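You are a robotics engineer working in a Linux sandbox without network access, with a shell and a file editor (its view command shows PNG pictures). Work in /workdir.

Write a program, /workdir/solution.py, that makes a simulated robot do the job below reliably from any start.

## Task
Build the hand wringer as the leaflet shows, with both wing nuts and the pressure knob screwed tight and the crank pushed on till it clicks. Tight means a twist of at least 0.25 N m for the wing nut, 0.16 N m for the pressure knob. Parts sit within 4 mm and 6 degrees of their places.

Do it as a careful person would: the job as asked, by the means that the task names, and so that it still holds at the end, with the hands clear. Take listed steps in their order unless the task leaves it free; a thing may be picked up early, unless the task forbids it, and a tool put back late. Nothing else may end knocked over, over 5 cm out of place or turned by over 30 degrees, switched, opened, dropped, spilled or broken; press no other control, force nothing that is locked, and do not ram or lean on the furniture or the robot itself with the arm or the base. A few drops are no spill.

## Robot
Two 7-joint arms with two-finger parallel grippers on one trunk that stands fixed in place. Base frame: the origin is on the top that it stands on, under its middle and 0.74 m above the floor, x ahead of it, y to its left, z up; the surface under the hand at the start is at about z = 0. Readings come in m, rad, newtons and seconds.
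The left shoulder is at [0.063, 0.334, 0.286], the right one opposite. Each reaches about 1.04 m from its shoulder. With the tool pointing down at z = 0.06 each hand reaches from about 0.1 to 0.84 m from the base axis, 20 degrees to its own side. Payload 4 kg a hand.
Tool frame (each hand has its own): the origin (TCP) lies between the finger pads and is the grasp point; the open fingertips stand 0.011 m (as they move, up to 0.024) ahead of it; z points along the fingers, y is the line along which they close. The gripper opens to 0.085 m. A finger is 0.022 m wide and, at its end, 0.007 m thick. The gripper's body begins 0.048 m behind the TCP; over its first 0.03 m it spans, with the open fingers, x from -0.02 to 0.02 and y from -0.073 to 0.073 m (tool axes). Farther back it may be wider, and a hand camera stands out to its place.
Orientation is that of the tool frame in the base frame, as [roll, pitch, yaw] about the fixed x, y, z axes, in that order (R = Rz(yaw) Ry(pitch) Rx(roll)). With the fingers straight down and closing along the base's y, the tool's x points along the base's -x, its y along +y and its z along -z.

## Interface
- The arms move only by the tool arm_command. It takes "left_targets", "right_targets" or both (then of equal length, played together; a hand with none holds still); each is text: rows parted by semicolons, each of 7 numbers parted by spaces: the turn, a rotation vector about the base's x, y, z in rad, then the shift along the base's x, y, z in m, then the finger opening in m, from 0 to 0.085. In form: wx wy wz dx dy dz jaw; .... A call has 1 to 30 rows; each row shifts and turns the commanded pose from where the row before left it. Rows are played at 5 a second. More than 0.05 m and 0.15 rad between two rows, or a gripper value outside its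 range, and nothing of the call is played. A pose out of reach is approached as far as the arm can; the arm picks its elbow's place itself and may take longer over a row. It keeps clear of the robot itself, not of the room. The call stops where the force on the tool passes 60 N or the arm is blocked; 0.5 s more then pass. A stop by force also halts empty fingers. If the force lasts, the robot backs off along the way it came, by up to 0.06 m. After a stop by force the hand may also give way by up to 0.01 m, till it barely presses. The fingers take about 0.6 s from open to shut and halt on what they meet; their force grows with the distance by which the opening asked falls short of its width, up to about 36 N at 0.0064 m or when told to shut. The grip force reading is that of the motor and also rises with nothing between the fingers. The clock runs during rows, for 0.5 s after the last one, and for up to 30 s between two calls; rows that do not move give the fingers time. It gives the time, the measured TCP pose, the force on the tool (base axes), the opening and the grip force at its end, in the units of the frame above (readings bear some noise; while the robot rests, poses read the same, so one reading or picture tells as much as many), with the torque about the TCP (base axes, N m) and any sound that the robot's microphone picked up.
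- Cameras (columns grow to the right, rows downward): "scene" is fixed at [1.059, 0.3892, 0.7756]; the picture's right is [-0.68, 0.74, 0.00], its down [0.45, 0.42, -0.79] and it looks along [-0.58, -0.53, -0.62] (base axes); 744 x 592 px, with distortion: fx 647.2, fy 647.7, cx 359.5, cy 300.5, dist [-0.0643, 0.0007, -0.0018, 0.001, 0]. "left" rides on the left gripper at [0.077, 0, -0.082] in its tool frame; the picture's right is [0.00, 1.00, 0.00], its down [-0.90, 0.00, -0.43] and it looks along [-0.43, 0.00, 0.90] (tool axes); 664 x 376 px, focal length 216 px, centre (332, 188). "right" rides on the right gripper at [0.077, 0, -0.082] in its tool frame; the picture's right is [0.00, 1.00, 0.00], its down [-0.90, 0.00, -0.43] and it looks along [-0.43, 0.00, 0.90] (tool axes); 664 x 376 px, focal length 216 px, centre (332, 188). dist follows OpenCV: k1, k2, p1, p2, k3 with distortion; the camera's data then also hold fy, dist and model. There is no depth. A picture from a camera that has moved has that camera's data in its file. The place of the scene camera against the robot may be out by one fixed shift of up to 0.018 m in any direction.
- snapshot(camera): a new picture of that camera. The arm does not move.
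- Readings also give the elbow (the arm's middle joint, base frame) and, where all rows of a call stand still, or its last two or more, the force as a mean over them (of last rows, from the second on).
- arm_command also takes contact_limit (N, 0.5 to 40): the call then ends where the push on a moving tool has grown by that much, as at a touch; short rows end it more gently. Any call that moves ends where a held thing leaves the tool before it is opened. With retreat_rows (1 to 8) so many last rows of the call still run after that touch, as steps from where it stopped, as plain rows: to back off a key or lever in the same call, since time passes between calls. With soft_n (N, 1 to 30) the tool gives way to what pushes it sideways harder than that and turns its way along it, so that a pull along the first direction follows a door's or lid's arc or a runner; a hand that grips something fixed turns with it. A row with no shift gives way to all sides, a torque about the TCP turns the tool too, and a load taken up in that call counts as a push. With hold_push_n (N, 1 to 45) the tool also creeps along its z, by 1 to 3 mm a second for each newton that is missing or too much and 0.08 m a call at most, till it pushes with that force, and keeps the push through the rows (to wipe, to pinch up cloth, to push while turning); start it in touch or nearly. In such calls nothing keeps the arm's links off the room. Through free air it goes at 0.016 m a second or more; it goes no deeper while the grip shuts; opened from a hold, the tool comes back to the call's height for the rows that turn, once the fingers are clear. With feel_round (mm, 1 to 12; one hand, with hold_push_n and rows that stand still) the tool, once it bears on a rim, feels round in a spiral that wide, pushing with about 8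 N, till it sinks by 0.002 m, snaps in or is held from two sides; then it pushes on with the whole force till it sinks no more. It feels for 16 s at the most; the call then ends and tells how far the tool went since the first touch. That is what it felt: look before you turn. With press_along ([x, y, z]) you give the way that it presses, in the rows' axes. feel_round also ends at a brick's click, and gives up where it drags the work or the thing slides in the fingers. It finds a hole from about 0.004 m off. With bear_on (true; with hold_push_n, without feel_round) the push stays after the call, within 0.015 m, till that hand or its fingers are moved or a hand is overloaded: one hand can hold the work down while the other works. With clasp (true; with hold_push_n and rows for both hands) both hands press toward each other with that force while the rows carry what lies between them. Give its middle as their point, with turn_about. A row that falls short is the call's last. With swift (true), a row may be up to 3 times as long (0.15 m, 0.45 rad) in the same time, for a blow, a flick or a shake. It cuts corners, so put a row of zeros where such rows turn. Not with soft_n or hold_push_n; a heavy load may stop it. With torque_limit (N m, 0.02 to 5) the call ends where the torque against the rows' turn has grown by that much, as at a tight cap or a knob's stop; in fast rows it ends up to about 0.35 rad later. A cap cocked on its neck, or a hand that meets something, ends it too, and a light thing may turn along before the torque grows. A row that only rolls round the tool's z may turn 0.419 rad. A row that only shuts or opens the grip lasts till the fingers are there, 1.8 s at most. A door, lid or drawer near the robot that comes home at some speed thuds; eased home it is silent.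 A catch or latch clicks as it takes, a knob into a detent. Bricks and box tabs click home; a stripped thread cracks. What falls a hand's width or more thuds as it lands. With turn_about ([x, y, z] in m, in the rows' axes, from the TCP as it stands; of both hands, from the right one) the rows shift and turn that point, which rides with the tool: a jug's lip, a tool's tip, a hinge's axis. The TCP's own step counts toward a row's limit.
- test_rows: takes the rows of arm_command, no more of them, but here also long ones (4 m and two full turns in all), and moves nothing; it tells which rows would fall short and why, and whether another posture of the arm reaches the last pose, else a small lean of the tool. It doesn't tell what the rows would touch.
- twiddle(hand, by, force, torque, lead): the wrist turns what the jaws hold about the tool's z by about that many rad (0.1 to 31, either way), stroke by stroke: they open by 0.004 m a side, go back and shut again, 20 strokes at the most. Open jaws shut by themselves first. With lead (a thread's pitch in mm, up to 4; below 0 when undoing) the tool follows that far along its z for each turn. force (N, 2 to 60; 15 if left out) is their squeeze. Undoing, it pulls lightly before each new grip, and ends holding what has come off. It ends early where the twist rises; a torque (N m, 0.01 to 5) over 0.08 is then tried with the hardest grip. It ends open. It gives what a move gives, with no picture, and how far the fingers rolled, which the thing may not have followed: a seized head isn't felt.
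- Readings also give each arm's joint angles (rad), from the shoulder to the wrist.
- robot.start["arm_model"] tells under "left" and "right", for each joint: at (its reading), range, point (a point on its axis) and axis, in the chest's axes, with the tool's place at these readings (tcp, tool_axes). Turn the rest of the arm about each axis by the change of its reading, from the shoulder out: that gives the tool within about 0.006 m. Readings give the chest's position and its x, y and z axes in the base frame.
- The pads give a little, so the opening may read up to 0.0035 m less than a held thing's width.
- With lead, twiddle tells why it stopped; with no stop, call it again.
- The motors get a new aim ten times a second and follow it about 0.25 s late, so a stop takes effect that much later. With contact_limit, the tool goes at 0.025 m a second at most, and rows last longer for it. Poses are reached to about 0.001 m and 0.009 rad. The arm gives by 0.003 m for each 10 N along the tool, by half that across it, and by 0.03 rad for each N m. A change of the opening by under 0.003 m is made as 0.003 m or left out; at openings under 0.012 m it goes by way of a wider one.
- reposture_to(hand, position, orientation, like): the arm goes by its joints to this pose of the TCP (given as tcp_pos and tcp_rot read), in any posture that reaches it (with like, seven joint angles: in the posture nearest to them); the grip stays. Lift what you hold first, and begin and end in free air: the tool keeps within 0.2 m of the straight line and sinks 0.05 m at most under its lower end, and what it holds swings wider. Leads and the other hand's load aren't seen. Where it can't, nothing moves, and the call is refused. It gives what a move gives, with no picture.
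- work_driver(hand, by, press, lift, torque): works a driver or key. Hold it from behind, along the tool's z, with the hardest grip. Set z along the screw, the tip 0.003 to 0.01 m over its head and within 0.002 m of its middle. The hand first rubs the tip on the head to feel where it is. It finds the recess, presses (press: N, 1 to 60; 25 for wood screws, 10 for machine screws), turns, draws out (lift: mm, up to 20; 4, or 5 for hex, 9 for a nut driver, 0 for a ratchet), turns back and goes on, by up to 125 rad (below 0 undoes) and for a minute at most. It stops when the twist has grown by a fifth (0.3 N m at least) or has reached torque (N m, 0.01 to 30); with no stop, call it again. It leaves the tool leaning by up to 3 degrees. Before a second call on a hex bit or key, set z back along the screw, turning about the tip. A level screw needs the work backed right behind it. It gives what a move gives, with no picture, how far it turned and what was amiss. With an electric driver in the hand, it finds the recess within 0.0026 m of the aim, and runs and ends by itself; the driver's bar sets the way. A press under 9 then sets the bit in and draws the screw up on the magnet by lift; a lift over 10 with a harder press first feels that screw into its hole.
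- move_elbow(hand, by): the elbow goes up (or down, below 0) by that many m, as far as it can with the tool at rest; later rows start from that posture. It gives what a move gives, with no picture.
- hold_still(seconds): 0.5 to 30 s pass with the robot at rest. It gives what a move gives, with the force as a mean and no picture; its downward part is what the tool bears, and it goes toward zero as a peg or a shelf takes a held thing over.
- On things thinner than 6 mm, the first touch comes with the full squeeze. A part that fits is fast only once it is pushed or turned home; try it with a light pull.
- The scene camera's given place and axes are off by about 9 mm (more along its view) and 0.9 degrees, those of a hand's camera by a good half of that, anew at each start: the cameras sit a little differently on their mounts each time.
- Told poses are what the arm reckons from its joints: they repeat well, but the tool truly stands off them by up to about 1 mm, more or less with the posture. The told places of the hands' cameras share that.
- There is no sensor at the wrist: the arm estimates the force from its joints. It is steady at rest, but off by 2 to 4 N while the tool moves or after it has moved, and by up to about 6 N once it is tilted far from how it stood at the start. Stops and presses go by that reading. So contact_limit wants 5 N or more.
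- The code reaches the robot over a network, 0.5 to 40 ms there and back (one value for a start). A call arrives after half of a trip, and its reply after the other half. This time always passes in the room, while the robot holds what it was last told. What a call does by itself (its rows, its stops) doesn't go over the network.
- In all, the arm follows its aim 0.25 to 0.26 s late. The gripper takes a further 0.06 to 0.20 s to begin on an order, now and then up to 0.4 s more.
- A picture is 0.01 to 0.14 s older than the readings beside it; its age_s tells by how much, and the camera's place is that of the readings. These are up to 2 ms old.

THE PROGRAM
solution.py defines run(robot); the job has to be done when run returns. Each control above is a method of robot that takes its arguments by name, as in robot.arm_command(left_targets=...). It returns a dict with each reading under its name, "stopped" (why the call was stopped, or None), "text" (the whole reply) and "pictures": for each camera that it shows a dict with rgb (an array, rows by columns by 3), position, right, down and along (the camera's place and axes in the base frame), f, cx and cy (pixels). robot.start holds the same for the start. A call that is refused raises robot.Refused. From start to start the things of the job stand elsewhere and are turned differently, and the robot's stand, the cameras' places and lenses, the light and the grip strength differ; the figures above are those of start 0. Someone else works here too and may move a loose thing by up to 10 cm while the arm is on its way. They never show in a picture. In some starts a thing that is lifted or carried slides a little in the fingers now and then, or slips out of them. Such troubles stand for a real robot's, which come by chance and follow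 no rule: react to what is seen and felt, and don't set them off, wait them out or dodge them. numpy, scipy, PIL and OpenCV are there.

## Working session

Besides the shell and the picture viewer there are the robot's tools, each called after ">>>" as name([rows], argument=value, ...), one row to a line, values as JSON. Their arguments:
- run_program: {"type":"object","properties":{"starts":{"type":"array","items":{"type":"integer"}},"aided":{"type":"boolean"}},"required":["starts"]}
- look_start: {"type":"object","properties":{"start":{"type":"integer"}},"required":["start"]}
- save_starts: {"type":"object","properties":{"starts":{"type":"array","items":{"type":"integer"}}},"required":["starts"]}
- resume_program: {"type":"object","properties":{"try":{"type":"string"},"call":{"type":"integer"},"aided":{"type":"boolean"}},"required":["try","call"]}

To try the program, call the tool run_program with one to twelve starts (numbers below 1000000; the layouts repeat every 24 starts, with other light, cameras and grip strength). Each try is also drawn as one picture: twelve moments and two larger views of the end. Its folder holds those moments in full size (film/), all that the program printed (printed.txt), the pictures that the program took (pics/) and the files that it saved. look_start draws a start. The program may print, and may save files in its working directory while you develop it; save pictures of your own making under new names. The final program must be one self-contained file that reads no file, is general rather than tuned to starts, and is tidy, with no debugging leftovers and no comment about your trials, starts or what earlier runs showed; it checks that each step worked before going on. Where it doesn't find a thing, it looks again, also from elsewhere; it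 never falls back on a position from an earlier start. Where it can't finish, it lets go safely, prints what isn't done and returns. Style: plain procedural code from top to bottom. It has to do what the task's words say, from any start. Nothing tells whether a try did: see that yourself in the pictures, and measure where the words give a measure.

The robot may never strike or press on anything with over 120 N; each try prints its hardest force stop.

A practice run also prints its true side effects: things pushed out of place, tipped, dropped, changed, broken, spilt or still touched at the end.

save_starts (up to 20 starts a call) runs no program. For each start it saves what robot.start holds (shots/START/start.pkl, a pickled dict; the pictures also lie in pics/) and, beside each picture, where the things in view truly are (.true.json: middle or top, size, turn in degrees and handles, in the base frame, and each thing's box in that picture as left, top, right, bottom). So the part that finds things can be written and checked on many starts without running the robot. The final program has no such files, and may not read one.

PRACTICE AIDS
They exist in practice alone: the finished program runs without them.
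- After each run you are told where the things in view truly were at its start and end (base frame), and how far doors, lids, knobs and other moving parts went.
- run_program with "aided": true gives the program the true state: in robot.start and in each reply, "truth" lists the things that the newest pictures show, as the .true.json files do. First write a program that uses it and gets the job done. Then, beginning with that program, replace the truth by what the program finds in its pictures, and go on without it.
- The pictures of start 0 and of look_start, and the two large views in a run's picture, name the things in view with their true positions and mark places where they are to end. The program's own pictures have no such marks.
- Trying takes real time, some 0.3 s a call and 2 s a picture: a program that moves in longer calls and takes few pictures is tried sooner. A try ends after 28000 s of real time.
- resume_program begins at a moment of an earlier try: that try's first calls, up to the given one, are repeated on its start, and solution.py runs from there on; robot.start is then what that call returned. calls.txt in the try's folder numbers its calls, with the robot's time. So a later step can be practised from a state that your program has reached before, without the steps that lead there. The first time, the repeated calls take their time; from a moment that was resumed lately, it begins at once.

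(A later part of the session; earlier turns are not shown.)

```bash
cd /workdir; cat src/c_sight.py
```

```text
# ---------------------------------------------------------------- pictures

CAMERA = shift(0.077, 0, -0.0815) @ turn(Y, -25.5) @ turn(Z, 90)
# Means and spreads of log(red / green), log(blue / green) and log(green), each less that of the wooden top.
TONES = {
    "wood": ((0.0, 0.0, -0.05), (0.065, 0.07, 0.35)),
    "green": ((-0.46, 0.08, -0.75), (0.14, 0.09, 0.33)),
    "red": ((0.72, 0.07, -1.05), (0.18, 0.12, 0.42)),
    "black": ((-0.07, 0.18, -1.2), (0.08, 0.13, 0.38)),
    "brown": ((0.15, 0.08, -0.72), (0.07, 0.09, 0.3)),
    "brass": ((0.07, -0.42, -0.65), (0.12, 0.22, 0.5)),
    "slate": ((-0.21, 0.35, -0.95), (0.08, 0.11, 0.33)),
    "steel": ((-0.14, 0.26, -0.2), (0.07, 0.1, 0.42)),
    "blue": ((-0.3, 0.44, -0.5), (0.07, 0.08, 0.35)),
    "cream": ((-0.09, 0.15, 0.0), (0.04, 0.05, 0.33)),
    "paper": ((-0.14, 0.26, 0.2), (0.06, 0.09, 0.3)),
}


def read_picture(hand, shot):
    u, _, vt = np.linalg.svd(np.array([shot["right"], shot["down"], shot["along"]]).T)
    rgb = shot["rgb"].astype(np.float32)
    red, green, blue = cv2.split(np.log(rgb + 10))
    tones = cv2.merge([red - green, blue - green, green])
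    coarse = cv2.blur(tones, (3, 3))[::4, ::4].reshape(-1, 3)
    wood = coarse[(coarse[:, 0] > 0) & (coarse[:, 0] < 0.4) & (coarse[:, 1] < -0.15) & (coarse[:, 2] > 4.6)]
    arm = STATE[hand]
    if len(wood) > 0.1 * len(coarse) or "wood" not in arm:
        arm["wood"] = np.median(wood if len(wood) else coarse, axis=0)
    picture = {"hand": hand, "tool": pose(shot["position"], u @ vt) @ inv(CAMERA), "rgb": rgb,
               "tones": tones - arm["wood"],
               "lens": np.array([[shot["f"], 0, shot["cx"] - 0.5], [0, shot["f"], shot["cy"] - 0.5], [0, 0, 1]])}
    picture["hands"] = [(hand_model(reading(h, "grip_width"), h != hand), picture["tool"] if h == hand else tool(h))
                        for h in HANDS]
    return picture


def take_picture(hand):
    shot = order("snapshot", camera=hand)["pictures"][hand]
    picture = read_picture(hand, shot)
    keep_picture(hand, shot, picture)  # DEV
    arm = STATE[hand]
    change = 0.3 * (picture["tool"] - arm["aim"])[:3, 3]
    arm["bias"], arm["aim"] = arm["bias"] + change, pose(change) @ arm["aim"]
    return picture


def camera(picture):
    return picture["tool"] @ CAMERA @ STATE[picture["hand"]]["mount"]


def pixels(picture, points):
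    """Where points, given in the camera's frame, fall in the picture."""
    return (points / np.maximum(points[..., 2:], 0.005)) @ picture["lens"][:2].T


def fill(canvas, points, value):
    outline = cv2.convexHull(np.round(points.clip(-5000, 5000) * 16).astype(np.int32))
    cv2.fillConvexPoly(canvas, outline, value, shift=4)


def open_view(picture, blockers):
    """1 where neither a hand nor one of these things covers the top, else 0."""
    free = np.ones(picture["rgb"].shape[:2], np.float32)
    to_camera = inv(camera(picture))
    for shape, T in picture["hands"] + [(SHAPES[thing["kind"]], thing["at"]) for thing in blockers]:
        for corners in shape["corners"]:
            points = apply(to_camera @ T, corners)
            if points[:, 2].min() > 0.005:
                fill(free, pixels(picture, points), 0)
    return cv2.erode(free, np.ones((3, 3)))


# ---------------------------------------------------------------- matching shapes, seen from above

def colour_shares(tones, colours):
    """For each of these colours, how likely every cell is to show it."""
    odds = {colour: (1 + cv2.transform(np.square((tones - np.float32(mean)) / np.float32(spread)), np.ones((1, 3))) / 5)
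            ** -4 / np.float32(np.prod(spread)) for colour, (mean, spread) in TONES.items()}
    rest = 0.25 * sum(odds.values()) + odds["wood"] + 0.01
    return {colour: odds[colour] / (0.75 * odds[colour] + rest - (colour == "wood") * odds["wood"]) for colour in colours}


def edge_field(image, faint):
    """Two maps that hold the edges' doubled angle; edges much stronger than faint count as one."""
    image = cv2.GaussianBlur(image, (0, 0), 0.7)
    gx, gy = (cv2.Sobel(image, cv2.CV_32F, *way, scale=0.125).reshape(*image.shape[:2], -1) for way in ((1, 0), (0, 1)))
    power = np.sum(gx * gx + gy * gy, 2) + faint ** 2
    return {"cos": np.sum(gx * gx - gy * gy, 2) / power, "sin": np.sum(2 * gx * gy, 2) / power}


def ground_maps(picture, free, middle, half, cell, colours):
    """Colours and edges of the picture, laid on the level square of 2 half + 1 cells about middle."""
    size = 2 * half + 1
    C = camera(picture)
    step = cell / 2
    low = np.asarray(middle) - (size - 0.5) * step * np.array([1, 1, 0])
    plane = np.array([[step, 0, low[0]], [0, step, low[1]], [0, 0, low[2]], [0, 0, 1]])
    H = picture["lens"] @ inv(C)[:3] @ plane
    flat = cv2.warpPerspective(np.dstack([picture["tones"], free]), H, (2 * size, 2 * size),
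                               flags=cv2.INTER_LINEAR | cv2.WARP_INVERSE_MAP)
    flat = cv2.resize(flat, (size, size), interpolation=cv2.INTER_AREA)
    cells = 2 * np.arange(size)
    ahead = H[2, 0] * cells + H[2, 1] * cells[:, None] + H[2, 2] > 0.02
    seen = cv2.erode(np.float32((flat[..., 3] > 0.99) & ahead), np.ones((3, 3)))
    tones = np.ascontiguousarray(flat[..., :3])
    maps = colour_shares(tones, colours) | edge_field(tones, 0.04)
    if colours == {"wood"}:
        disc = cv2.getStructuringElement(cv2.MORPH_ELLIPSE, (2 * round(0.007 / cell) + 1,) * 2)
        dark = cv2.morphologyEx(tones[..., 2], cv2.MORPH_BLACKHAT, disc)
        maps["spot"] = (2.5 * (dark - 1.5 * cv2.GaussianBlur(dark, (0, 0), 0.008 / cell))).clip(0, 1)
    return {name: np.float32(values * seen) for name, values in maps.items()}, seen


def stencil(shape, T, eye, middle, cell):
    """What the shape at T adds to the ground maps of a camera at eye, as weights about middle."""
    def cast(points):
        points = apply(T, points)
        return (eye + (points - eye) * (eye[2] - middle[2]) / (eye[2] - points[:, 2:]).clip(0.02) - middle)[:, :2] / cell

    half = min(int(np.abs(cast(shape["points"])).max()) + 5, 150)
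    names = list(dict.fromkeys(shape["colours"]))
    labels, sketch = np.zeros((2, 6 * half + 3, 6 * half + 3), np.uint8)
    local_eye = apply(inv(T), eye)
    for piece in np.argsort([-np.linalg.norm(corners.mean(0) - local_eye) for corners in shape["corners"]]):
        outline, name = 3 * (cast(shape["corners"][piece]) + half) + 1, shape["colours"][piece]
        fill(labels, outline, names.index(name) + 1)
        fill(sketch, outline, names.index(name) + 1 + int(piece) * (name == "wood"))
    spots = np.zeros((2 * half + 1,) * 2, np.float32)
    for place, normal, radius in shape["holes"]:
        if normal @ unit(local_eye - place) > 0.5:
            spot = cast(place[None])[0] + half
            cv2.circle(sketch, np.round(3 * spot + 1).astype(int), round(3 * radius / cell), 9, -1)
            cv2.circle(spots, np.round(spot).astype(int), 1, 1, -1)

    def shrink(canvas):
        return cv2.resize(np.float32(canvas), spots.shape, interpolation=cv2.INTER_AREA)

    masks = {name: shrink(labels == i + 1) for i, name in enumerate(names)}
    weights = edge_field(shrink(sketch), 0.2)
    total = np.hypot(weights["cos"], weights["sin"]).sum() + 1e-6
    weights = {name: 1.5 * (values - cv2.GaussianBlur(values, (0, 0), 2.5)) / total for name, values in weights.items()}
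    body = sum(masks.values())
    roots = {name: np.sqrt(mask.sum() + 1e-6) for name, mask in masks.items()}
    ring = cv2.dilate(body, np.ones((7, 7))) - cv2.dilate(body, np.ones((3, 3)))
    for name, mask in masks.items():
        share = roots[name] / sum(roots.values())
        weights[name] = share * (mask / roots[name] ** 2 - (name != "wood") * ring / (ring.sum() + 1e-6))
    if names == ["wood"]:
        weights["wood"] *= 0.5
        weights["spot"] = 0.5 * spots / (spots.sum() + 1e-6)
    return weights, body / (body.sum() + 1e-6)


def correlate(values, weights, reach):
    """The weighted sums of a map, for every shift of the weights by up to reach cells from its middle."""
    keep = reach + len(weights) // 2
    spare = len(values) // 2 - keep
    values = values[spare:spare + 2 * keep + 1, spare:spare + 2 * keep + 1] if spare >= 0 else np.pad(values, -spare)
    return cv2.matchTemplate(values, np.float32(weights), cv2.TM_CCORR)


def resting(kind, down, place, yaw):
    """The pose of a thing that lies with this direction of its own pointing down, its middle over place."""
    shape = SHAPES[kind]
    T = turn(Z, yaw) @ (turn(X, 180) if down[2] == 1 else turn_onto(down, -Z)) @ pose(-shape["middle"])
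    return shift(place[0], place[1], place[2] - lowest(shape, T)) @ T


def rest_poses(kind, place, floor, degrees):
    return [resting(kind, down, (place[0], place[1], floor), yaw) for down, period in RESTS[kind]
            for yaw in np.linspace(0, period, int(period / degrees) + 1, endpoint=False)]


def sweep(kind, pictures, middle, reach, blockers, count):
    """The likeliest places of a kind within reach of middle, judged from all the pictures laid over each other."""
    shape = SHAPES[kind]
    cell = 0.002 if shape["radius"] < 0.14 and reach < 0.3 else 0.003
    middle = np.array([middle[0], middle[1], LEVELS[kind]])
    cells = int(reach / cell)
    half = cells + int(shape["radius"] / cell) + 6
    grid = np.arange(-half, half + 1) * cell
    sums, total = {}, 1e-3
    for picture in pictures:
        maps, seen = ground_maps(picture, open_view(picture, blockers), middle, half, cell, set(shape["colours"]))
        x, y, z = camera(picture)[:3, 3] - middle
        weight = np.float32(seen * (z * z / ((grid - x) ** 2 + (grid[:, None] - y) ** 2 + z * z)) ** 3)
        sums = {name: sums.get(name, 0) + values * weight for name, values in maps.items()}
        total = total + weight
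    maps = {name: values / total for name, values in sums.items()}
    poses = rest_poses(kind, middle, 0, np.degrees(0.009 / shape["radius"]))
    best, which = np.full((2 * cells + 1,) * 2, -1.0, np.float32), np.zeros((2 * cells + 1,) * 2, int)
    for number, T in enumerate(poses):
        weights = stencil(shape, T, middle + 50 * Z, middle, cell)[0]
        score = sum(correlate(maps[name], values, cells) for name, values in weights.items())
        which[score > best] = number
        best = np.maximum(best, score)
    places = []
    for _ in range(count):
        row, column = np.unravel_index(best.argmax(), best.shape)
        places.append(shift((column - cells) * cell, (row - cells) * cell) @ poses[which[row, column]])
        log("  sweep", kind, "%.2f" % best.max(), apply(places[-1], shape["middle"]))  # DEV
        cv2.circle(best, (int(column), int(row)), int(0.025 / cell), -1, -1)
    return places


def match(kind, poses, pictures, blockers, reach):
    """Slides each of the poses over the pictures by up to reach; gives (score, pose) pairs, the best first."""
    shape = SHAPES[kind]
    cell = float(np.clip(shape["radius"] / 40, 0.0012, 0.004))
    middle = apply(poses[0], shape["middle"])
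    middle[2] = min(middle[2], LEVELS[kind]) if kind == "frame" else middle[2]
    cells = int(reach / cell)
    views = [(camera(picture)[:3, 3], *ground_maps(picture, open_view(picture, blockers), middle,
                                                   cells + int(1.7 * shape["radius"] / cell) + 8, cell,
                                                   set(shape["colours"]))) for picture in pictures]
    found = []
    for T in poses:
        score, cover = 0, 0
        for eye, maps, seen in views:
            weights, body = stencil(shape, T, eye, middle, cell)
            score = score + sum(correlate(maps[name], values, cells) for name, values in weights.items())
            cover = cover + correlate(seen, body, cells)
        score = score / np.maximum(cover, 0.6 * len(views))
        row, column = np.unravel_index(score.argmax(), score.shape)
        found.append((float(score.max()), shift((column - cells) * cell, (row - cells) * cell) @ T))
    return sorted(found, key=lambda pair: -pair[0])


# ---------------------------------------------------------------- fitting edges

def visible_edges(picture, shape, T, C, blockers):
    """The edge samples of a shape at T that a camera at C sees."""
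    eye = apply(inv(T), C[:3, 3])
    front = [np.sum((eye - shape["at"]) * shape[normal], 1) > 0 for normal in ("n1", "n2")]
    index = np.flatnonzero((front[0] != front[1]) | (front[0] & front[1] & shape["sharp"]))
    points = apply(inv(C) @ T, shape["at"][index])
    spot = pixels(picture, points)
    index = index[(points[:, 2] > 0.02) & np.all((spot > 4) & (spot < np.subtract(picture["rgb"].shape[1::-1], 5)), 1)]
    for other, B in [(shape, T), *blockers]:
        points, eye = apply(inv(B) @ T, shape["at"][index]), apply(inv(B), C[:3, 3])
        if len(index) and np.linalg.norm(np.cross(unit(points - eye), other["middle"] - eye), axis=1).min() < other["radius"]:
            index = index[~hidden(other, points, eye)]
    return index


def trace_edges(picture, shape, T, C, blockers, radius):
    """Seeks the picture's edge across each visible sample: gives samples, spots found, normals, weights, lengths."""
    index = visible_edges(picture, shape, T, C, blockers)
    if not len(index):
        return np.zeros((0, 3)), np.zeros((0, 2)), np.zeros((0, 2)), np.zeros(0), np.zeros(0)
    points = shape["at"][index]
    spot = pixels(picture, apply(inv(C) @ T, points))
    along = pixels(picture, apply(inv(C) @ T, points + 1e-4 * shape["tangent"][index])) - spot
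    length = np.minimum(np.linalg.norm(along, axis=1) * 1e4 * shape["length"][index], 4)
    along = unit(along + 1e-12)
    across = along[:, ::-1] * (-1, 1)
    steps = np.arange(-radius - 1, radius + 1.01, 0.5)
    profile = sum(cv2.remap(picture["rgb"], np.float32((spot + k * along)[:, None] + steps[:, None] * across[:, None]),
                            None, cv2.INTER_CUBIC, borderMode=cv2.BORDER_REPLICATE) for k in (-1, 0, 1)) / 3
    slope, steps = np.linalg.norm(profile[:, 2:] - profile[:, :-2], axis=2), steps[1:-1]
    inner = slope[:, 1:-1]
    merit = np.minimum(inner, 40) * np.exp(-0.5 * (steps[1:-1] / (0.6 * radius)) ** 2) * (
        (inner >= slope[:, 2:]) & (inner > slope[:, :-2]))
    peak, rows = merit.argmax(1) + 1, np.arange(len(index))
    before, top, after = slope[rows, peak - 1], slope[rows, peak], slope[rows, peak + 1]
    offset = steps[peak] + (0.25 * (before - after) / np.minimum(before - 2 * top + after, -1e-6)).clip(-0.5, 0.5)
    strength = ((top - 5) / 20).clip(0, 1) * (merit.max(1) > 0)
    return points, spot + offset[:, None] * across, across, strength, length


def fit_edges(scene, spread, radii):
    """Finds the offsets, each expected within its spread, at which the shapes' edges lie on those of the pictures.

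    scene(offsets) lists (picture, shape, its pose, the camera's pose, what may hide it). Gives the offsets, the share
    of the edges that were found, and the offsets' uncertainty.
    """
    spread = np.asarray(spread, float)
    x = np.zeros(len(spread))
    for radius in radii:
        traces = [trace_edges(*view, radius) for view in scene(x * spread)]

        def misses(values):
            return np.concatenate([np.sum((pixels(picture, apply(inv(C) @ T, points)) - spots) * across, 1)
                                   for (picture, _, T, C, _), (points, spots, across, _, _)
                                   in zip(scene(values * spread), traces)])

        strength, length = (np.concatenate([trace[k] for trace in traces]) for k in (3, 4))
        start = misses(x)
        slopes = np.array([(misses(x + 0.01 * e) - start) / 0.01 for e in np.eye(len(x))]).T
        change = np.zeros(len(x))
        for _ in range(6):
            weight = strength * length / 3 / (1 + ((start + slopes @ change) / (0.35 * radius)) ** 2) ** 2
            weight = weight / (0.5 + 0.15 * radius) ** 2
            stiffness = slopes.T @ (slopes * weight[:, None]) + np.eye(len(x))
            change = -np.linalg.solve(stiffness, slopes.T @ (weight * start) + x)
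        x = x + change
    found = np.sum(length * np.sqrt(strength) * np.exp(-0.5 * ((start + slopes @ change) / 0.6) ** 2))
    return x * spread, found / max(length.sum(), 30), np.sqrt(np.diag(np.linalg.inv(stiffness))) * spread


def scan_edges(shape, poses, views):
    """How well the edges that show at the first of the poses lie on those of the pictures at each of them."""
    scores = np.zeros(len(poses))
    for picture, C, hiding in views:
        index = visible_edges(picture, shape, poses[0], C, hiding)
        if len(index):
            moves = inv(C) @ np.array(poses)
            spots, ahead = (pixels(picture, points @ moves[:, :3, :3].transpose(0, 2, 1) + moves[:, None, :3, 3])
                            for points in (shape["at"][index], shape["at"][index] + 1e-4 * shape["tangent"][index]))
            along = ahead - spots
            length = np.minimum(np.linalg.norm(along[0], axis=1) * 1e4 * shape["length"][index], 4)
            doubled = 2 * np.arctan2(along[..., 0], -along[..., 1])
            cos, sin = (cv2.remap(values, np.float32(spots), None, cv2.INTER_LINEAR)
                        for values in edge_field(picture["rgb"], 7).values())
            scores += (cos * np.cos(doubled) + sin * np.sin(doubled)) @ length
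    return scores


def models(things):
    return [(SHAPES[thing["kind"]], thing["at"]) for thing in things]


def fit_pose(kind, T, pictures, blockers, spread=(0.004, 0.004, 0.004, 0.03, 0.03, 0.15), radii=(5, 3, 2, 1.5)):
    """Refines the pose of a thing at rest; gives the pose and the share of its edges that were found."""
    shape = SHAPES[kind]
    middle = apply(T, shape["middle"])

    def moved(offsets):
        return about(middle, nudge(offsets)) @ T

    views = [(picture, camera(picture), picture["hands"] + models(blockers)) for picture in pictures]
    offsets, share, _ = fit_edges(lambda x: [(p, shape, moved(x), C, hiding) for p, C, hiding in views], spread, radii)
    return moved(offsets), share


def calibrate(hand, pictures, frame):
    """Finds how the camera sits on the hand from pictures of the frame; gives the frame's pose for this hand."""
    arm = STATE[hand]
    mount = arm["mount"]

    def scene(x):
        T = frame @ nudge(x[6:])
        return [(p, SHAPES["frame"], T, p["tool"] @ CAMERA @ mount @ nudge(x[:6]), p["hands"]) for p in pictures]

    offsets, share, _ = fit_edges(scene, [0.006] * 3 + [0.012] * 3 + [0.01, 0.01, 0.001, 0.002, 0.002, 0.05],
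                                  (12, 10, 8, 6, 5, 4, 3, 2, 1.5))
    arm["mount"] = mount @ nudge(offsets[:6])
    log("calibrated", hand, offsets[:3] / MM, offsets[3:6], offsets[6:9] / MM, offsets[9:], share)  # DEV
    return frame @ nudge(offsets[6:]), share
```

```bash
cd /workdir; cat src/d_survey.py
```

```text
# ---------------------------------------------------------------- looking about

def view_pose(target, far, heading, slant):
    """The tool's pose at which the camera sees target from so far, so many degrees off the upright."""
    return (pose(target) @ turn(Z, heading) @ turn(Y, -slant) @ shift(z=far) @ turn(Y, 13.5) @ DOWN
            @ pose(-CAMERA[:3, 3]))


def can_stand(hand, T):
    """The posture for T if the hand has room there, else None."""
    joints = posture(hand, T, reading(hand, "joint angles"))
    free = joints is not None and links_clear(hand, joints, reading(other_hand(hand), "joint angles"))
    return joints if free and way_clear(hand, [T], 0.025, STATE["floor"] + 0.01) else None


def look_from(hand, poses):
    """Takes a picture from the first of these poses that the hand can get to; gives a list of one picture or none."""
    for T in poses:
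        joints = can_stand(hand, T)
        if joints is not None and travel(hand, T, joints):
            return [take_picture(hand)]
    return []


def look_down(hand, target, far, headings, slant=13.5):
    """Takes a picture of a place, from as nearly above it as the arm allows."""
    toward = unit((STATE[hand]["shoulder"] - target) * (1, 1, 0))
    return look_from(hand, [view_pose(target + step * toward, far, heading, slant)
                            for step in (0, 0.04, -0.04, 0.08, -0.08, 0.12, 0.18, 0.24, 0.32) for heading in headings])


def heading_of(direction):
    return np.degrees(np.arctan2(direction[1], direction[0]))


def find_frame():
    """Seeks the wringer's frame in front of the robot; gives its rough pose and the pictures taken."""
    pictures = []
    for x, y in ((0.35, -0.38), (0.35, -0.2), (0.55, -0.3), (0.35, -0.6), (0.35, 0), (0.2, -0.4)):
        pictures += look_down("right", np.array([x, y, 0]), 0.44, (90, 120, 60))
        if len(pictures) < 2:
            continue
        found = []
        for T in sweep("frame", pictures, (0.4, -0.25), 0.45, [], 2):
            middle = apply(T, SHAPES["frame"]["middle"])
            poses = [about(middle, turn(Z, half + yaw)) @ T for half in (0, 180) for yaw in (-4, -2, 0, 2, 4)]
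            found += match("frame", poses, pictures, [], 0.04)
        score, T = max(found, key=lambda pair: pair[0])
        log("frame", score, T[:3, 3], heading_of(T[:3, 0]))  # DEV
        if score > 0.6:
            return T, pictures
    raise RuntimeError("the wringer's frame wasn't found")


def survey():
    """Finds the frame, calibrates both hand cameras on it and takes pictures of the whole top."""
    park("left")
    rough, pictures = find_frame()
    frame = {"kind": "frame", "at": rough}
    STATE["things"].append(frame)
    front = heading_of(rough[:3, 0])
    for hand, side in (("right", -1), ("left", 1)):
        views = []
        for heading, slant in ((0, 0), (90, 25), (180, 10), (270, 25)):
            heading = front + 90 - side * heading + 180 * (side > 0)
            views += look_down(hand, apply(rough, (0.012, 0, 0.05)), 0.34, (heading, heading + 20, heading - 20), slant)
        STATE[hand]["frame"], share = calibrate(hand, views, frame["at"])
        if share < 0.5:
            raise RuntimeError(f"the {hand} camera couldn't be calibrated")
        frame["at"] = STATE["right"]["frame"]
        for x, y in ((0.18, 0.1), (0.16, 0.3), (0.08, 0.48), (-0.05, 0.27)):
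            heading = front + 90 * side
            views += look_down(hand, apply(rough, (x, side * y, 0)), 0.4, (heading, heading + 30, heading - 30))
        pictures += views
        park(hand)
    return pictures


def look_closer(frame, far):
    """Takes pictures of the top round the frame, piece by piece."""
    pictures = []
    for hand, side in (("right", -1), ("left", 1)):
        for y, x in itertools.product(np.arange(0.05, 0.6, 0.6 * far), np.arange(-0.06, 0.3, 0.55 * far)):
            heading = heading_of(frame[:3, 0]) + 90 * side
            pictures += look_down(hand, apply(frame, (x, side * y, 0)), far, (heading, heading + 60, heading - 60))
        park(hand)
    return pictures


def middle_of(thing):
    return apply(thing["at"], SHAPES[thing["kind"]]["middle"])


def all_of(*kinds):
    return [thing for thing in STATE["things"] if thing["kind"] in kinds]


def screens(*but):
    """The things that hide parts rather than bear them."""
    return [thing for thing in loose_things(but) if thing["kind"] not in ("feed board", "rack", "roller rest")]


def best_views(pictures, kind, T, blockers, count=3):
    """The pictures that show a thing at T most fully and most closely."""
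    shape = SHAPES[kind]
    points = apply(T, shape["at"][::len(shape["at"]) // 25])
    merits = []
    for picture in pictures:
        C = camera(picture)
        local = apply(inv(C), points)
        spots = pixels(picture, local)
        shown = (local[:, 2] > 0.03) & np.all((spots > 6) & (spots < np.subtract(picture["rgb"].shape[1::-1], 7)), 1)
        for other, B in picture["hands"] + models(blockers):
            shown &= ~hidden(other, apply(inv(B), points), apply(inv(B), C[:3, 3]))
        offset = C[:3, 3] - points.mean(0)
        merits.append(shown.mean() ** 3 * abs(offset[2]) / np.linalg.norm(offset) ** 2.5)
    return [pictures[i] for i in np.argsort(merits)[::-1][:count] if merits[i] > 0.15 * max(merits)]


def floors_under(kind, place):
    """The heights at which a thing over this place may rest."""
    floors = [0.0, FLOORS.get(kind, 0.0)]
    for thing in loose_things():
        if thing["kind"] not in (kind, "leaflet", "roller rest") and SHAPES[thing["kind"]]["radius"] > 0.06:
            spot = apply(inv(thing["at"]), place)[:2]
            floors += [0.001 + thing["at"][2, 3] if thing["kind"] == "drip pan" else high[2] + thing["at"][2, 3]
                       for low, high in SHAPES[thing["kind"]]["bounds"]
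                       if np.all(spot > low[:2] - 0.008) and np.all(spot < high[:2] + 0.008)]
    return [floor for i, floor in enumerate(floors)
            if floor < 0.03 and all(abs(floor - other) > 0.0045 for other in floors[:i])]


def examine(kind, rough, pictures, blockers):
    """Tries the ways in which a thing may lie near a rough pose; gives the best as a thing with its score."""
    shape = SHAPES[kind]
    middle = apply(rough, shape["middle"])
    views = best_views(pictures, kind, rough, blockers)
    if not views:
        return {"kind": kind, "at": rough, "score": 0.0}
    if shape["radius"] < 0.06:
        poses = [T for floor in floors_under(kind, middle) for T in rest_poses(kind, middle, floor, 16)]
    else:
        poses = [shift(z=floor - lowest(shape, rough)) @ about(middle, turn(Z, half + yaw)) @ rough
                 for floor in floors_under(kind, middle) for half in (0, 180) for yaw in (-4, -2, 0, 2, 4)]
    starts = []
    for _, T in match(kind, poses, views, blockers, 0.012):
        if len(starts) < 4 and all(angle(T, other) > 20 or distance(T, other) > 0.004 for other in starts):
            starts.append(T)
    return max((judge(kind, T, views, blockers) for T in starts), key=lambda thing: thing["score"])


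def judge(kind, start, views, blockers):
    """Fits a pose to the pictures and scores it by colours, outline and edges."""
    shape = SHAPES[kind]
    tip, sink = (0.04, 0.001) if shape["radius"] < 0.06 else (0.002, 0.0004)
    T, share = fit_pose(kind, start, views, blockers, (0.004, 0.004, sink, tip, tip, 0.15), (3, 2, 2, 1.5))
    afloat = max(0.0, abs(lowest(shape, T) - lowest(shape, start)) - 0.002)
    score = match(kind, [T], views, blockers, 0)[0][0] + share - 50 * afloat
    log("    judge", kind, apply(T, SHAPES[kind]["middle"]), T[2, :3], "%.0f" % heading_of(T[:3, 0]), "score %.2f share %.2f" % (score, share))  # DEV
    return {"kind": kind, "at": T, "score": score}


def overlap(a, b):
    """Whether two findings claim the same piece of the top."""
    return (np.linalg.norm((middle_of(a) - middle_of(b))[:2]) < 0.014
            or clearance(SHAPES[a["kind"]], a["at"], SHAPES[b["kind"]], b["at"], 0.001) < -0.005)


def find_leaflet(pictures, frame):
    shape = SHAPES["leaflet"]
    found = []
    for T in sweep("leaflet", pictures, middle_of(frame), 0.6, [frame], 3):
        if T[:3, 0] @ frame["at"][:3, 0] < 0:
            T = about(apply(T, shape["middle"]), turn(Z, 180)) @ T
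        for slide in (-0.03, 0, 0.03):
            found.append(fit_pose("leaflet", T @ shift(y=slide), pictures, [frame], (0.02, 0.02, 1e-4, 1e-4, 1e-4, 0.05),
                                  (12, 8, 5, 3, 2)))
    T, share = max(found, key=lambda pair: pair[1])
    return {"kind": "leaflet", "at": T, "score": share}


def find_rack(pictures, blockers):
    """Finds the rack under the two washers."""
    first, second = (middle_of(washer) for washer in all_of("washer"))
    found = []
    for a, b in ((first, second), (second, first)):
        T = pose((a + b) * (0.5, 0.5, 0)) @ turn(Z, heading_of(b - a) - 90) @ shift(y=0.03515)
        views = best_views(pictures, "rack", T, blockers, 4)
        found += [judge("rack", T, views, blockers)] if views else []
    return max(found, key=lambda thing: thing["score"])


COUNTS = ({"top bar": 1, "lower roller": 1, "upper roller": 1, "leaf spring": 1, "drip pan": 1, "feed board": 1},
          {"lower bearing": 2, "upper bearing": 2, "washer": 2, "wing nut": 2, "pressure knob": 1, "crank": 1})


def take_stock(pictures):
    """Finds the parts that aren't known yet in the pictures, the long ones first."""
    frame = all_of("frame")[0]
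    for counts in COUNTS:
        blockers = screens()
        found = []
        for kind, count in counts.items():
            if len(all_of(kind)) < count:
                places = sweep(kind, pictures, apply(frame["at"], (0.05, 0, 0)), 0.66, blockers, count + 2)
                found += [examine(kind, T, pictures, blockers) for T in places]
        for thing in sorted(found, key=lambda thing: -thing["score"]):
            log("  found", thing["kind"], middle_of(thing), "%.2f" % thing["score"])  # DEV
            if (len(all_of(thing["kind"])) < counts[thing["kind"]] and thing["score"] > 0.8
                    and not any(overlap(thing, other) for other in STATE["things"])):
                STATE["things"].append(thing)


def map_the_top():
    """Finds the frame, the leaflet, every part and what the parts lie on."""
    pictures = survey()
    frame = all_of("frame")[0]
    STATE["things"].append(find_leaflet([p for p in pictures if p["hand"] == "right"], frame))
    STATE["floor"] = 0.05
    for far in (0.3, 0.24, None):
        take_stock(pictures)
        missing = [kind for counts in COUNTS for kind, count in counts.items() if len(all_of(kind)) < count]
        if not missing:
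            break
        log("TROUBLE missing", missing)  # DEV
        if not far:
            raise RuntimeError("not found: " + ", ".join(missing))
        pictures += look_closer(frame["at"], far)
    STATE["things"].append(find_rack(pictures, all_of("frame", "leaflet")))
    lower, upper = (thing["at"] for thing in all_of("lower roller") + all_of("upper roller"))
    STATE["things"].append({"kind": "roller rest",
                            "at": pose((lower + upper)[:3, 3] * (0.5, 0.5, 0)) @ turn(Z, heading_of(lower[:3, 0]))})
    STATE["top"] = ConvexHull([middle_of(thing)[:2] for thing in STATE["things"] if thing["kind"] != "leaflet"]).equations


def refind(thing, pictures, reach):
    """Seeks a thing within reach of where it was; tells whether it was found."""
    kind, blockers = thing["kind"], screens(thing)
    places = [thing["at"]] if lowest(SHAPES[kind], thing["at"]) < 0.03 else []
    for T in sweep(kind, pictures, middle_of(thing), reach, blockers, 2):
        if not places or np.linalg.norm((apply(T, SHAPES[kind]["middle"]) - middle_of(thing))[:2]) > 0.008:
            places.append(T)
    found = [examine(kind, T, pictures, blockers) for T in places]
    found = [one for one in found if one["score"] > 1.25 and not any(overlap(one, other) for other in blockers)]
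    if found:
        best = max(found, key=lambda one: one["score"] - np.linalg.norm(middle_of(one) - middle_of(thing)))
        log("refound", kind, "%.2f" % best["score"], "moved", (middle_of(best) - middle_of(thing)) / MM, "%.1f" % angle(best["at"], thing["at"]), "low %.1f" % (lowest(SHAPES[kind], best["at"]) / MM))  # DEV
        thing.update(best, lost=False, place=None)
    return bool(found)
```

```bash
cd /workdir; cat src/e_plan.py
```

```text
# ---------------------------------------------------------------- choosing grips

def fan(centre, closing, width, pointing, angles, bites, cost=0.0, use="", gaps=(7, 3.5)):
    """Grips that close on centre along one line, the fingers pointing as given and turned about it by the angles.

    A bite is how far the fingertips reach past centre, a gap how far each pad stands off before it closes.
    """
    grips = []
    for degrees, bite, gap, side in itertools.product(angles, bites, gaps, (1, -1)):
        z, y = apply(turn(closing, degrees), pointing), side * closing
        place = np.array(centre) * MM + z * (bite * MM - fingertip(width * MM))
        grips.append({"at": pose(place, np.array([np.cross(y, z), y, z]).T), "width": width * MM, "use": use,
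                      "opening": (width + 2 * gap) * MM, "cost": cost + 0.3 * bites.index(bite) + 0.8 * gaps.index(gap)})
    return grips


def along_fans(offsets, height, width, bite, balance=0):
    """Grips across a long part, best near its point of balance."""
    return [grip for y in offsets
            for grip in fan((0, y, height), X, width, -Z, (0, -15, 15, -30, 30), (bite,), abs(y - balance) / 40)]


@functools.cache
def grips_of(kind):
    around = range(0, 360, 45)
    if "bearing" in kind:
        grips = [grip for x in (0, 6, -6) for grip in fan((x, 0, 13), Y, 29.6, -Z, (*around, 20, -20), (1, 5), abs(x) / 60)]
        grips += [grip for y in (9, -9) for grip in fan((0, y, 13), X, 37, -Z, around, (3,), 1.5, "carry")]
    elif "roller" in kind:
        grips = along_fans((0, 14, -14, 25, -25), 0, 40, 7, 8 * (kind == "lower roller"))
    elif kind == "drip pan":
        grips = along_fans((14, -14, 25, -25), 15, 57.6, 6) + along_fans((55, -55), 15, 57.6, 6)
    elif kind == "leaf spring":
        grips = along_fans((0, 20, -20), 17, 24, 8)
    elif kind == "top bar":
        grips = along_fans((0, 30, -30), 6, 56, 4)
    elif kind == "feed board":
        grips = along_fans((0, 50, -50, 80, -80), 5.3, 44, 3.5)
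        grips += [grip for y in (0, 35, -35, 65, -65)
                  for grip in fan((11, y, 5.35), Z, 10.7, -X, (0, 30, -30, 45, -45, 60, -60, 70, -70), (11,), gaps=(7,))]
    elif kind == "washer":
        grips = fan((0, 0, 1.25), Y, 22.2, -Z, (0,), (4.5,)) + fan((0, 0, 1.25), Y, 22.2, -Z, (0,), (0.8,), 5)
    elif kind == "wing nut":
        grips = fan((0, 0, 6), Y, 18, -Z, (0,), (3,), use="screw") + fan((0, 0, 6), Y, 18, -Z, around[1:], (3,), 0.5)
        grips += fan((0, 0, 16.5), X, 37.5, -Z, around, (4,), 1)
    elif kind == "pressure knob":
        grips = fan((0, 0, 42), Y, 34, -Z, (0,), (9,), use="screw")
        grips += fan((0, 0, 42), Y, 34, -Z, (*around[1:], 58, -58, 72, -72), (5,), 0.5)
    else:
        grips = fan((0, 20.3, 0), Z, 25, X, (*around, 20, -20, 160, 200), (7,))
        grips += fan((0, 12, 0), X, 25, -Z, around, (6,))
        grips += [grip for closing, pointing in ((Z, X), (X, Z))
                  for grip in fan((0, 40, -55), closing, 19, pointing, around, (5,), 2, "carry")]
    return [grip for grip in grips if all(clearance(hand_model(opening), grip["at"], SHAPES[kind], np.eye(4), 0.002) > room
                                          for opening, room in ((grip["width"] + 0.003, 0.0003), (grip["opening"], 0.0015)))]


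def likenesses(kind):
    """The turns after which a part looks the same."""
    count = {"washer": 12, "pressure knob": 12, "lower roller": 1, "crank": 1}.get(kind, 2)
    return [turn(Z, 360 * i / count) for i in range(count)]


def place_at(T, rise=0.04, way=Z, short=0.0, use=None, others=None, on=()):
    """A place for a part: its pose, the way out of it and how far, how far short of it the part may be let go, the
    grips that may be used, other poses that will do (each with its cost), and the things to measure against."""
    return {"poses": others or [(0.0, T)], "at": T, "rise": rise, "way": way, "short": short, "use": use, "on": on}


def fits(grip, T, place, things):
    """What it costs to hold a part at T with this grip, and how far short of T the hand has to stop; None if it can't."""
    hand, opened = T @ grip["at"], hand_model(grip["opening"])
    tilt = between(hand[:3, 2], -Z)
    if tilt > 92 or lowest(hand_model(grip["width"]), hand) < 0.0003 or lowest(opened, hand) < 0.0003:
        return None
    for short in np.arange(0, place["short"] + 1e-6, 0.002):
        end = pose(short * place["way"]) @ hand
        if not is_clear(opened, end, 0.0012, things):
            continue
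        path = line(end, pose(place["rise"] * place["way"]) @ hand, 0.025) + line(end, end @ shift(z=-0.06), 0.025)
        if not all(is_clear(opened, B, 0.0012, things) for B in path):
            return None
        tight = sum(not is_clear(opened, end, margin, things) for margin in (0.003, 0.006))
        return (tilt / 40) ** 2 + 0.5 * tight + 50 * short, short
    return None


def stances(kind, place, things, hands=HANDS, grips=None):
    """For each hand and grip, the cheapest way to hold a part at this place: {(hand, grip's number): stance}."""
    found = {}
    for number, grip in enumerate(grips_of(kind)) if grips is None else grips:
        if place["use"] is not None and grip["use"] != place["use"]:
            continue
        for (extra, base), likeness in itertools.product(place["poses"], likenesses(kind)):
            T = base @ likeness
            end = T @ grip["at"]
            if end[2, 2] > 0.04:
                continue
            room = False
            for hand in hands:
                q, strain = postures(hand, end)
                ends = (end @ shift(z=-0.075), pose(place["rise"] * place["way"]) @ end)
                if not len(q) or not all(len(postures(hand, B)[0]) for B in ends):
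                    continue
                room = fits(grip, T, place, things) if room is False else room
                joints = next((q[i] for i in strain.argsort()[:12] if room and links_clear(hand, q[i])), None)
                if joints is not None:
                    cost = extra + room[0] + 0.4 * strain.min() + 0.5 * (0.7 - joints[3]).clip(0)
                    if cost < found.get((hand, number), {"cost": np.inf})["cost"]:
                        found[hand, number] = {"hand": hand, "grip": grip, "at": T, "cost": cost, "short": room[1],
                                               "joints": joints, "place": place}
    return found


def cheapest_pair(starts, ends):
    """The cheapest grip that serves at both ends of a move, as (cost, stance at the start, stance at the end)."""
    pairs = [(starts[key]["cost"] + ends[key]["cost"] + ends[key]["grip"]["cost"] + 0.7 * (key[0] == "left"),
              starts[key], ends[key]) for key in starts if key in ends]
    return min(pairs, key=lambda pair: pair[0], default=None)


def free_spots(thing, room):
    """Places on the top with so much room round them, those near the thing and the frame first."""
    frame = all_of("frame")[0]["at"]
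    spots = apply(frame, [(x, y, 0) for x in np.arange(-0.2, 0.31, 0.02) for y in np.arange(-0.5, 0.51, 0.02)])
    spots = spots[(spots[:, :2] @ STATE["top"][:, :2].T + STATE["top"][:, 2]).max(1) < -0.01]
    for other in loose_things([thing]):
        low, high = SHAPES[other["kind"]]["points"].min(0), SHAPES[other["kind"]]["points"].max(0)
        local = apply(inv(other["at"]), spots + 0.01 * Z)
        spots = spots[np.linalg.norm(local - local.clip(low, high), axis=1) > room + 0.03 * (high[2] > 0.1)]
    order_by = np.linalg.norm(spots - middle_of(thing), axis=1) + 1.5 * np.linalg.norm(spots - frame[:3, 3], axis=1)
    chosen = []
    for spot in spots[order_by.argsort()]:
        if all(np.linalg.norm(spot - other) > 0.07 for other in chosen):
            chosen.append(spot)
    return chosen[:4]


def only(kind, found):
    return [(number, grips_of(kind)[number]) for number in sorted({number for _, number in found})]


def lies_on(kind, down, found):
    """Whether one of these grips clears the top when the part lies with this direction down."""
    T = resting(kind, down, (0, 0, 0), 0)
    return [number for (number, grip), likeness in itertools.product(only(kind, found), likenesses(kind))
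            if (T @ likeness @ grip["at"])[2, 2] < -0.5 and fits(grip, T @ likeness, place_at(T), [])]


def plan_stopover(thing, starts, ends):
    """A place at which to set a part down so that it can be taken with a better grip, or by the other hand."""
    kind, things = thing["kind"], loose_things([thing])
    shape = SHAPES[kind]
    places = []
    downs = [down for down, _ in RESTS[kind]]
    downs = [down for down in downs if lies_on(kind, down, starts)]
    onward = [down for down in downs if ends is None or lies_on(kind, down, ends)]
    if not onward:
        now = -thing["at"][2, :3]
        onward = [down for down in downs if between(down, now) > 60][:1]
    spots = free_spots(thing, shape["radius"] + 0.04) or free_spots(thing, min(shape["radius"] + 0.02, 0.06))
    for spot, down, yaw in itertools.product(spots, onward, range(0, 360, 45)):
        T = resting(kind, down, spot, yaw)
        if is_clear(shape, T, 0.015, things):
            places.append((place_at(T, short=0.004), ends is not None and bool(lies_on(kind, down, ends))))
    found = []
    for place, last in places:
        pair = cheapest_pair(starts, stances(kind, place, things, {hand for hand, _ in starts}, only(kind, starts)))
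        after = pair and last and cheapest_pair(stances(kind, place, things, HANDS, only(kind, ends)), ends)
        if pair and (after or not last):
            found.append((pair[0] + (after[0] if last else 20), *pair[1:]))
            if len(found) > 3:
                break
    return min(found, key=lambda pair: pair[0], default=None)


def plan_handover(thing, starts, ends):
    """A pose in the air at which one hand can take a part from the other: (first stance, giving, taking, last stance)."""
    pairs = sorted(((a["cost"] + a["grip"]["cost"] + b["cost"] + b["grip"]["cost"], a, b) for a in starts.values()
                    for b in ends.values() if a["hand"] != b["hand"]), key=lambda pair: pair[0])
    for _, first, last in pairs[:150]:
        for likeness in likenesses(thing["kind"]):
            give, take = likeness @ first["grip"]["at"], last["grip"]["at"]
            giver, taker = hand_model(first["grip"]["opening"]), hand_model(last["grip"]["opening"])
            if any(clearance(giver, give @ shift(z=-a), taker, take @ shift(z=-b), 0.012) < 0.012
                   for a, b in ((0, 0), (0, 0.03), (0, 0.07), (0.03, 0), (0.07, 0))):
                continue
            options = []
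            for x, y, yaw in itertools.product((0.4, 0.5), (-0.1, 0.05, 0.2), range(0, 360, 30)):
                T = shift(x, y, 0.3) @ turn(Z, yaw) @ DOWN @ inv(give)
                ways = [postures(stance["hand"], T @ grip @ shift(z=-back))
                        for back in (0, 0.075) for stance, grip in ((first, give), (last, take))]
                if all(len(q) for q, _ in ways):
                    a, b = (q[strain.argmin()] for q, strain in ways[:2])
                    if links_clear(first["hand"], a, b) and links_clear(last["hand"], b, a):
                        options.append((sum(strain.min() for _, strain in ways), T, a, b))
            if options:
                _, T, a, b = min(options, key=lambda option: option[0])
                return first, {**first, "at": T @ likeness, "joints": a}, {**last, "at": T, "joints": b}, last
    return None


def plan_move(thing, goal):
    """The stances of the next move toward the goal; the last one's place is the goal if the move gets there."""
    kind, things = thing["kind"], loose_things([thing])
    starts = stances(kind, thing.get("place") or place_at(thing["at"]), things)
    ends = goal and stances(kind, goal, things)
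    log("plan", kind, len(starts), ends and len(ends))  # DEV
    if not starts:
        return None
    if goal and not ends:
        raise RuntimeError(f"no hand can get the {kind} to its place")
    pair = goal and cheapest_pair(starts, ends)
    if not pair and kind == "feed board" and goal:
        stages = plan_handover(thing, starts, ends)
        if stages:
            return stages
    pair = pair or plan_stopover(thing, starts, ends)
    if not pair:
        raise RuntimeError(f"no grip was found that brings the {kind} to its place")
    return pair[1:]


STEPS = [("drip pan", 0), ("lower bearing", -1), ("lower bearing", 1), ("lower roller", 0), ("upper roller", 0),
         ("upper bearing", -1), ("upper bearing", 1), ("leaf spring", 0), ("top bar", 0), ("washer", -1), ("washer", 1),
         ("wing nut", -1), ("wing nut", 1), ("pressure knob", 0), ("feed board", 0), ("crank", 0)]
# Each kind's seat in the frame (x, y, z), the height from which it goes down, and how far it may slide by itself.
SEATS = {"drip pan": (0, 0, 15.1, 173, 0), "lower bearing": (0, 112.1, 55.6, 173, 40), "lower roller": (0, 0, 77.3, 182, 0),
         "upper roller": (0, 0, 117.2, 182, 0), "upper bearing": (0, 112.1, 111.8, 173, 24),
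         "leaf spring": (0, 0, 137.8, 173, 0), "top bar": (0, 0, 164.7, 201, 0), "washer": (-19, 112, 176.7, 202, 8),
         "wing nut": (-19, 112, 179.2, 202, 0), "pressure knob": (0, 0, 161, 193, 0), "feed board": (56, 0, 80.7, 104, 0),
         "crank": None}
# How far above its seat a nut or knob may first meet its thread, and the twist up to which it is turned.
THREADS = {"wing nut": (0.0105, 0.55), "pressure knob": (0.012, 0.45)}


def goal_of(kind, side):
    """The place of a part in the wringer."""
    frame = all_of("frame")[0]
    if kind == "crank":
        roller = all_of("lower roller")[0]
        T = pose(apply(roller["at"], (0, 0.148, 0)), frame["at"][:3, :3])
        return place_at(T, 0.025, T[:3, 1], use="", on=[frame, roller],
                        others=[(0.5 * bool(a) + abs(a) / 90, T @ turn(Y, a)) for a in (0, 30, -30, 45, -45, 65, -65)])
    x, y, z, top, short = np.array(SEATS[kind]) * MM
    T = frame["at"] @ shift(x * (side or 1), y * side, z)
    use = "screw" if kind in ("wing nut", "pressure knob") else ""
    on = [frame] + [bar for bar in all_of("top bar") if bar.get("fitted")]
    if kind == "pressure knob":
        T = T @ pose(apply(inv(frame["at"]), on[1]["at"][:3, 3]) * (1, 1, 0))
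    return place_at(T, top - z, short=short, use=use, on=on)


def knob_socket():
    rack = all_of("rack")[0]
    return place_at(rack["at"] @ shift(0, 0.0581, 0.0105), 0.032, short=0.002, on=[rack])
```

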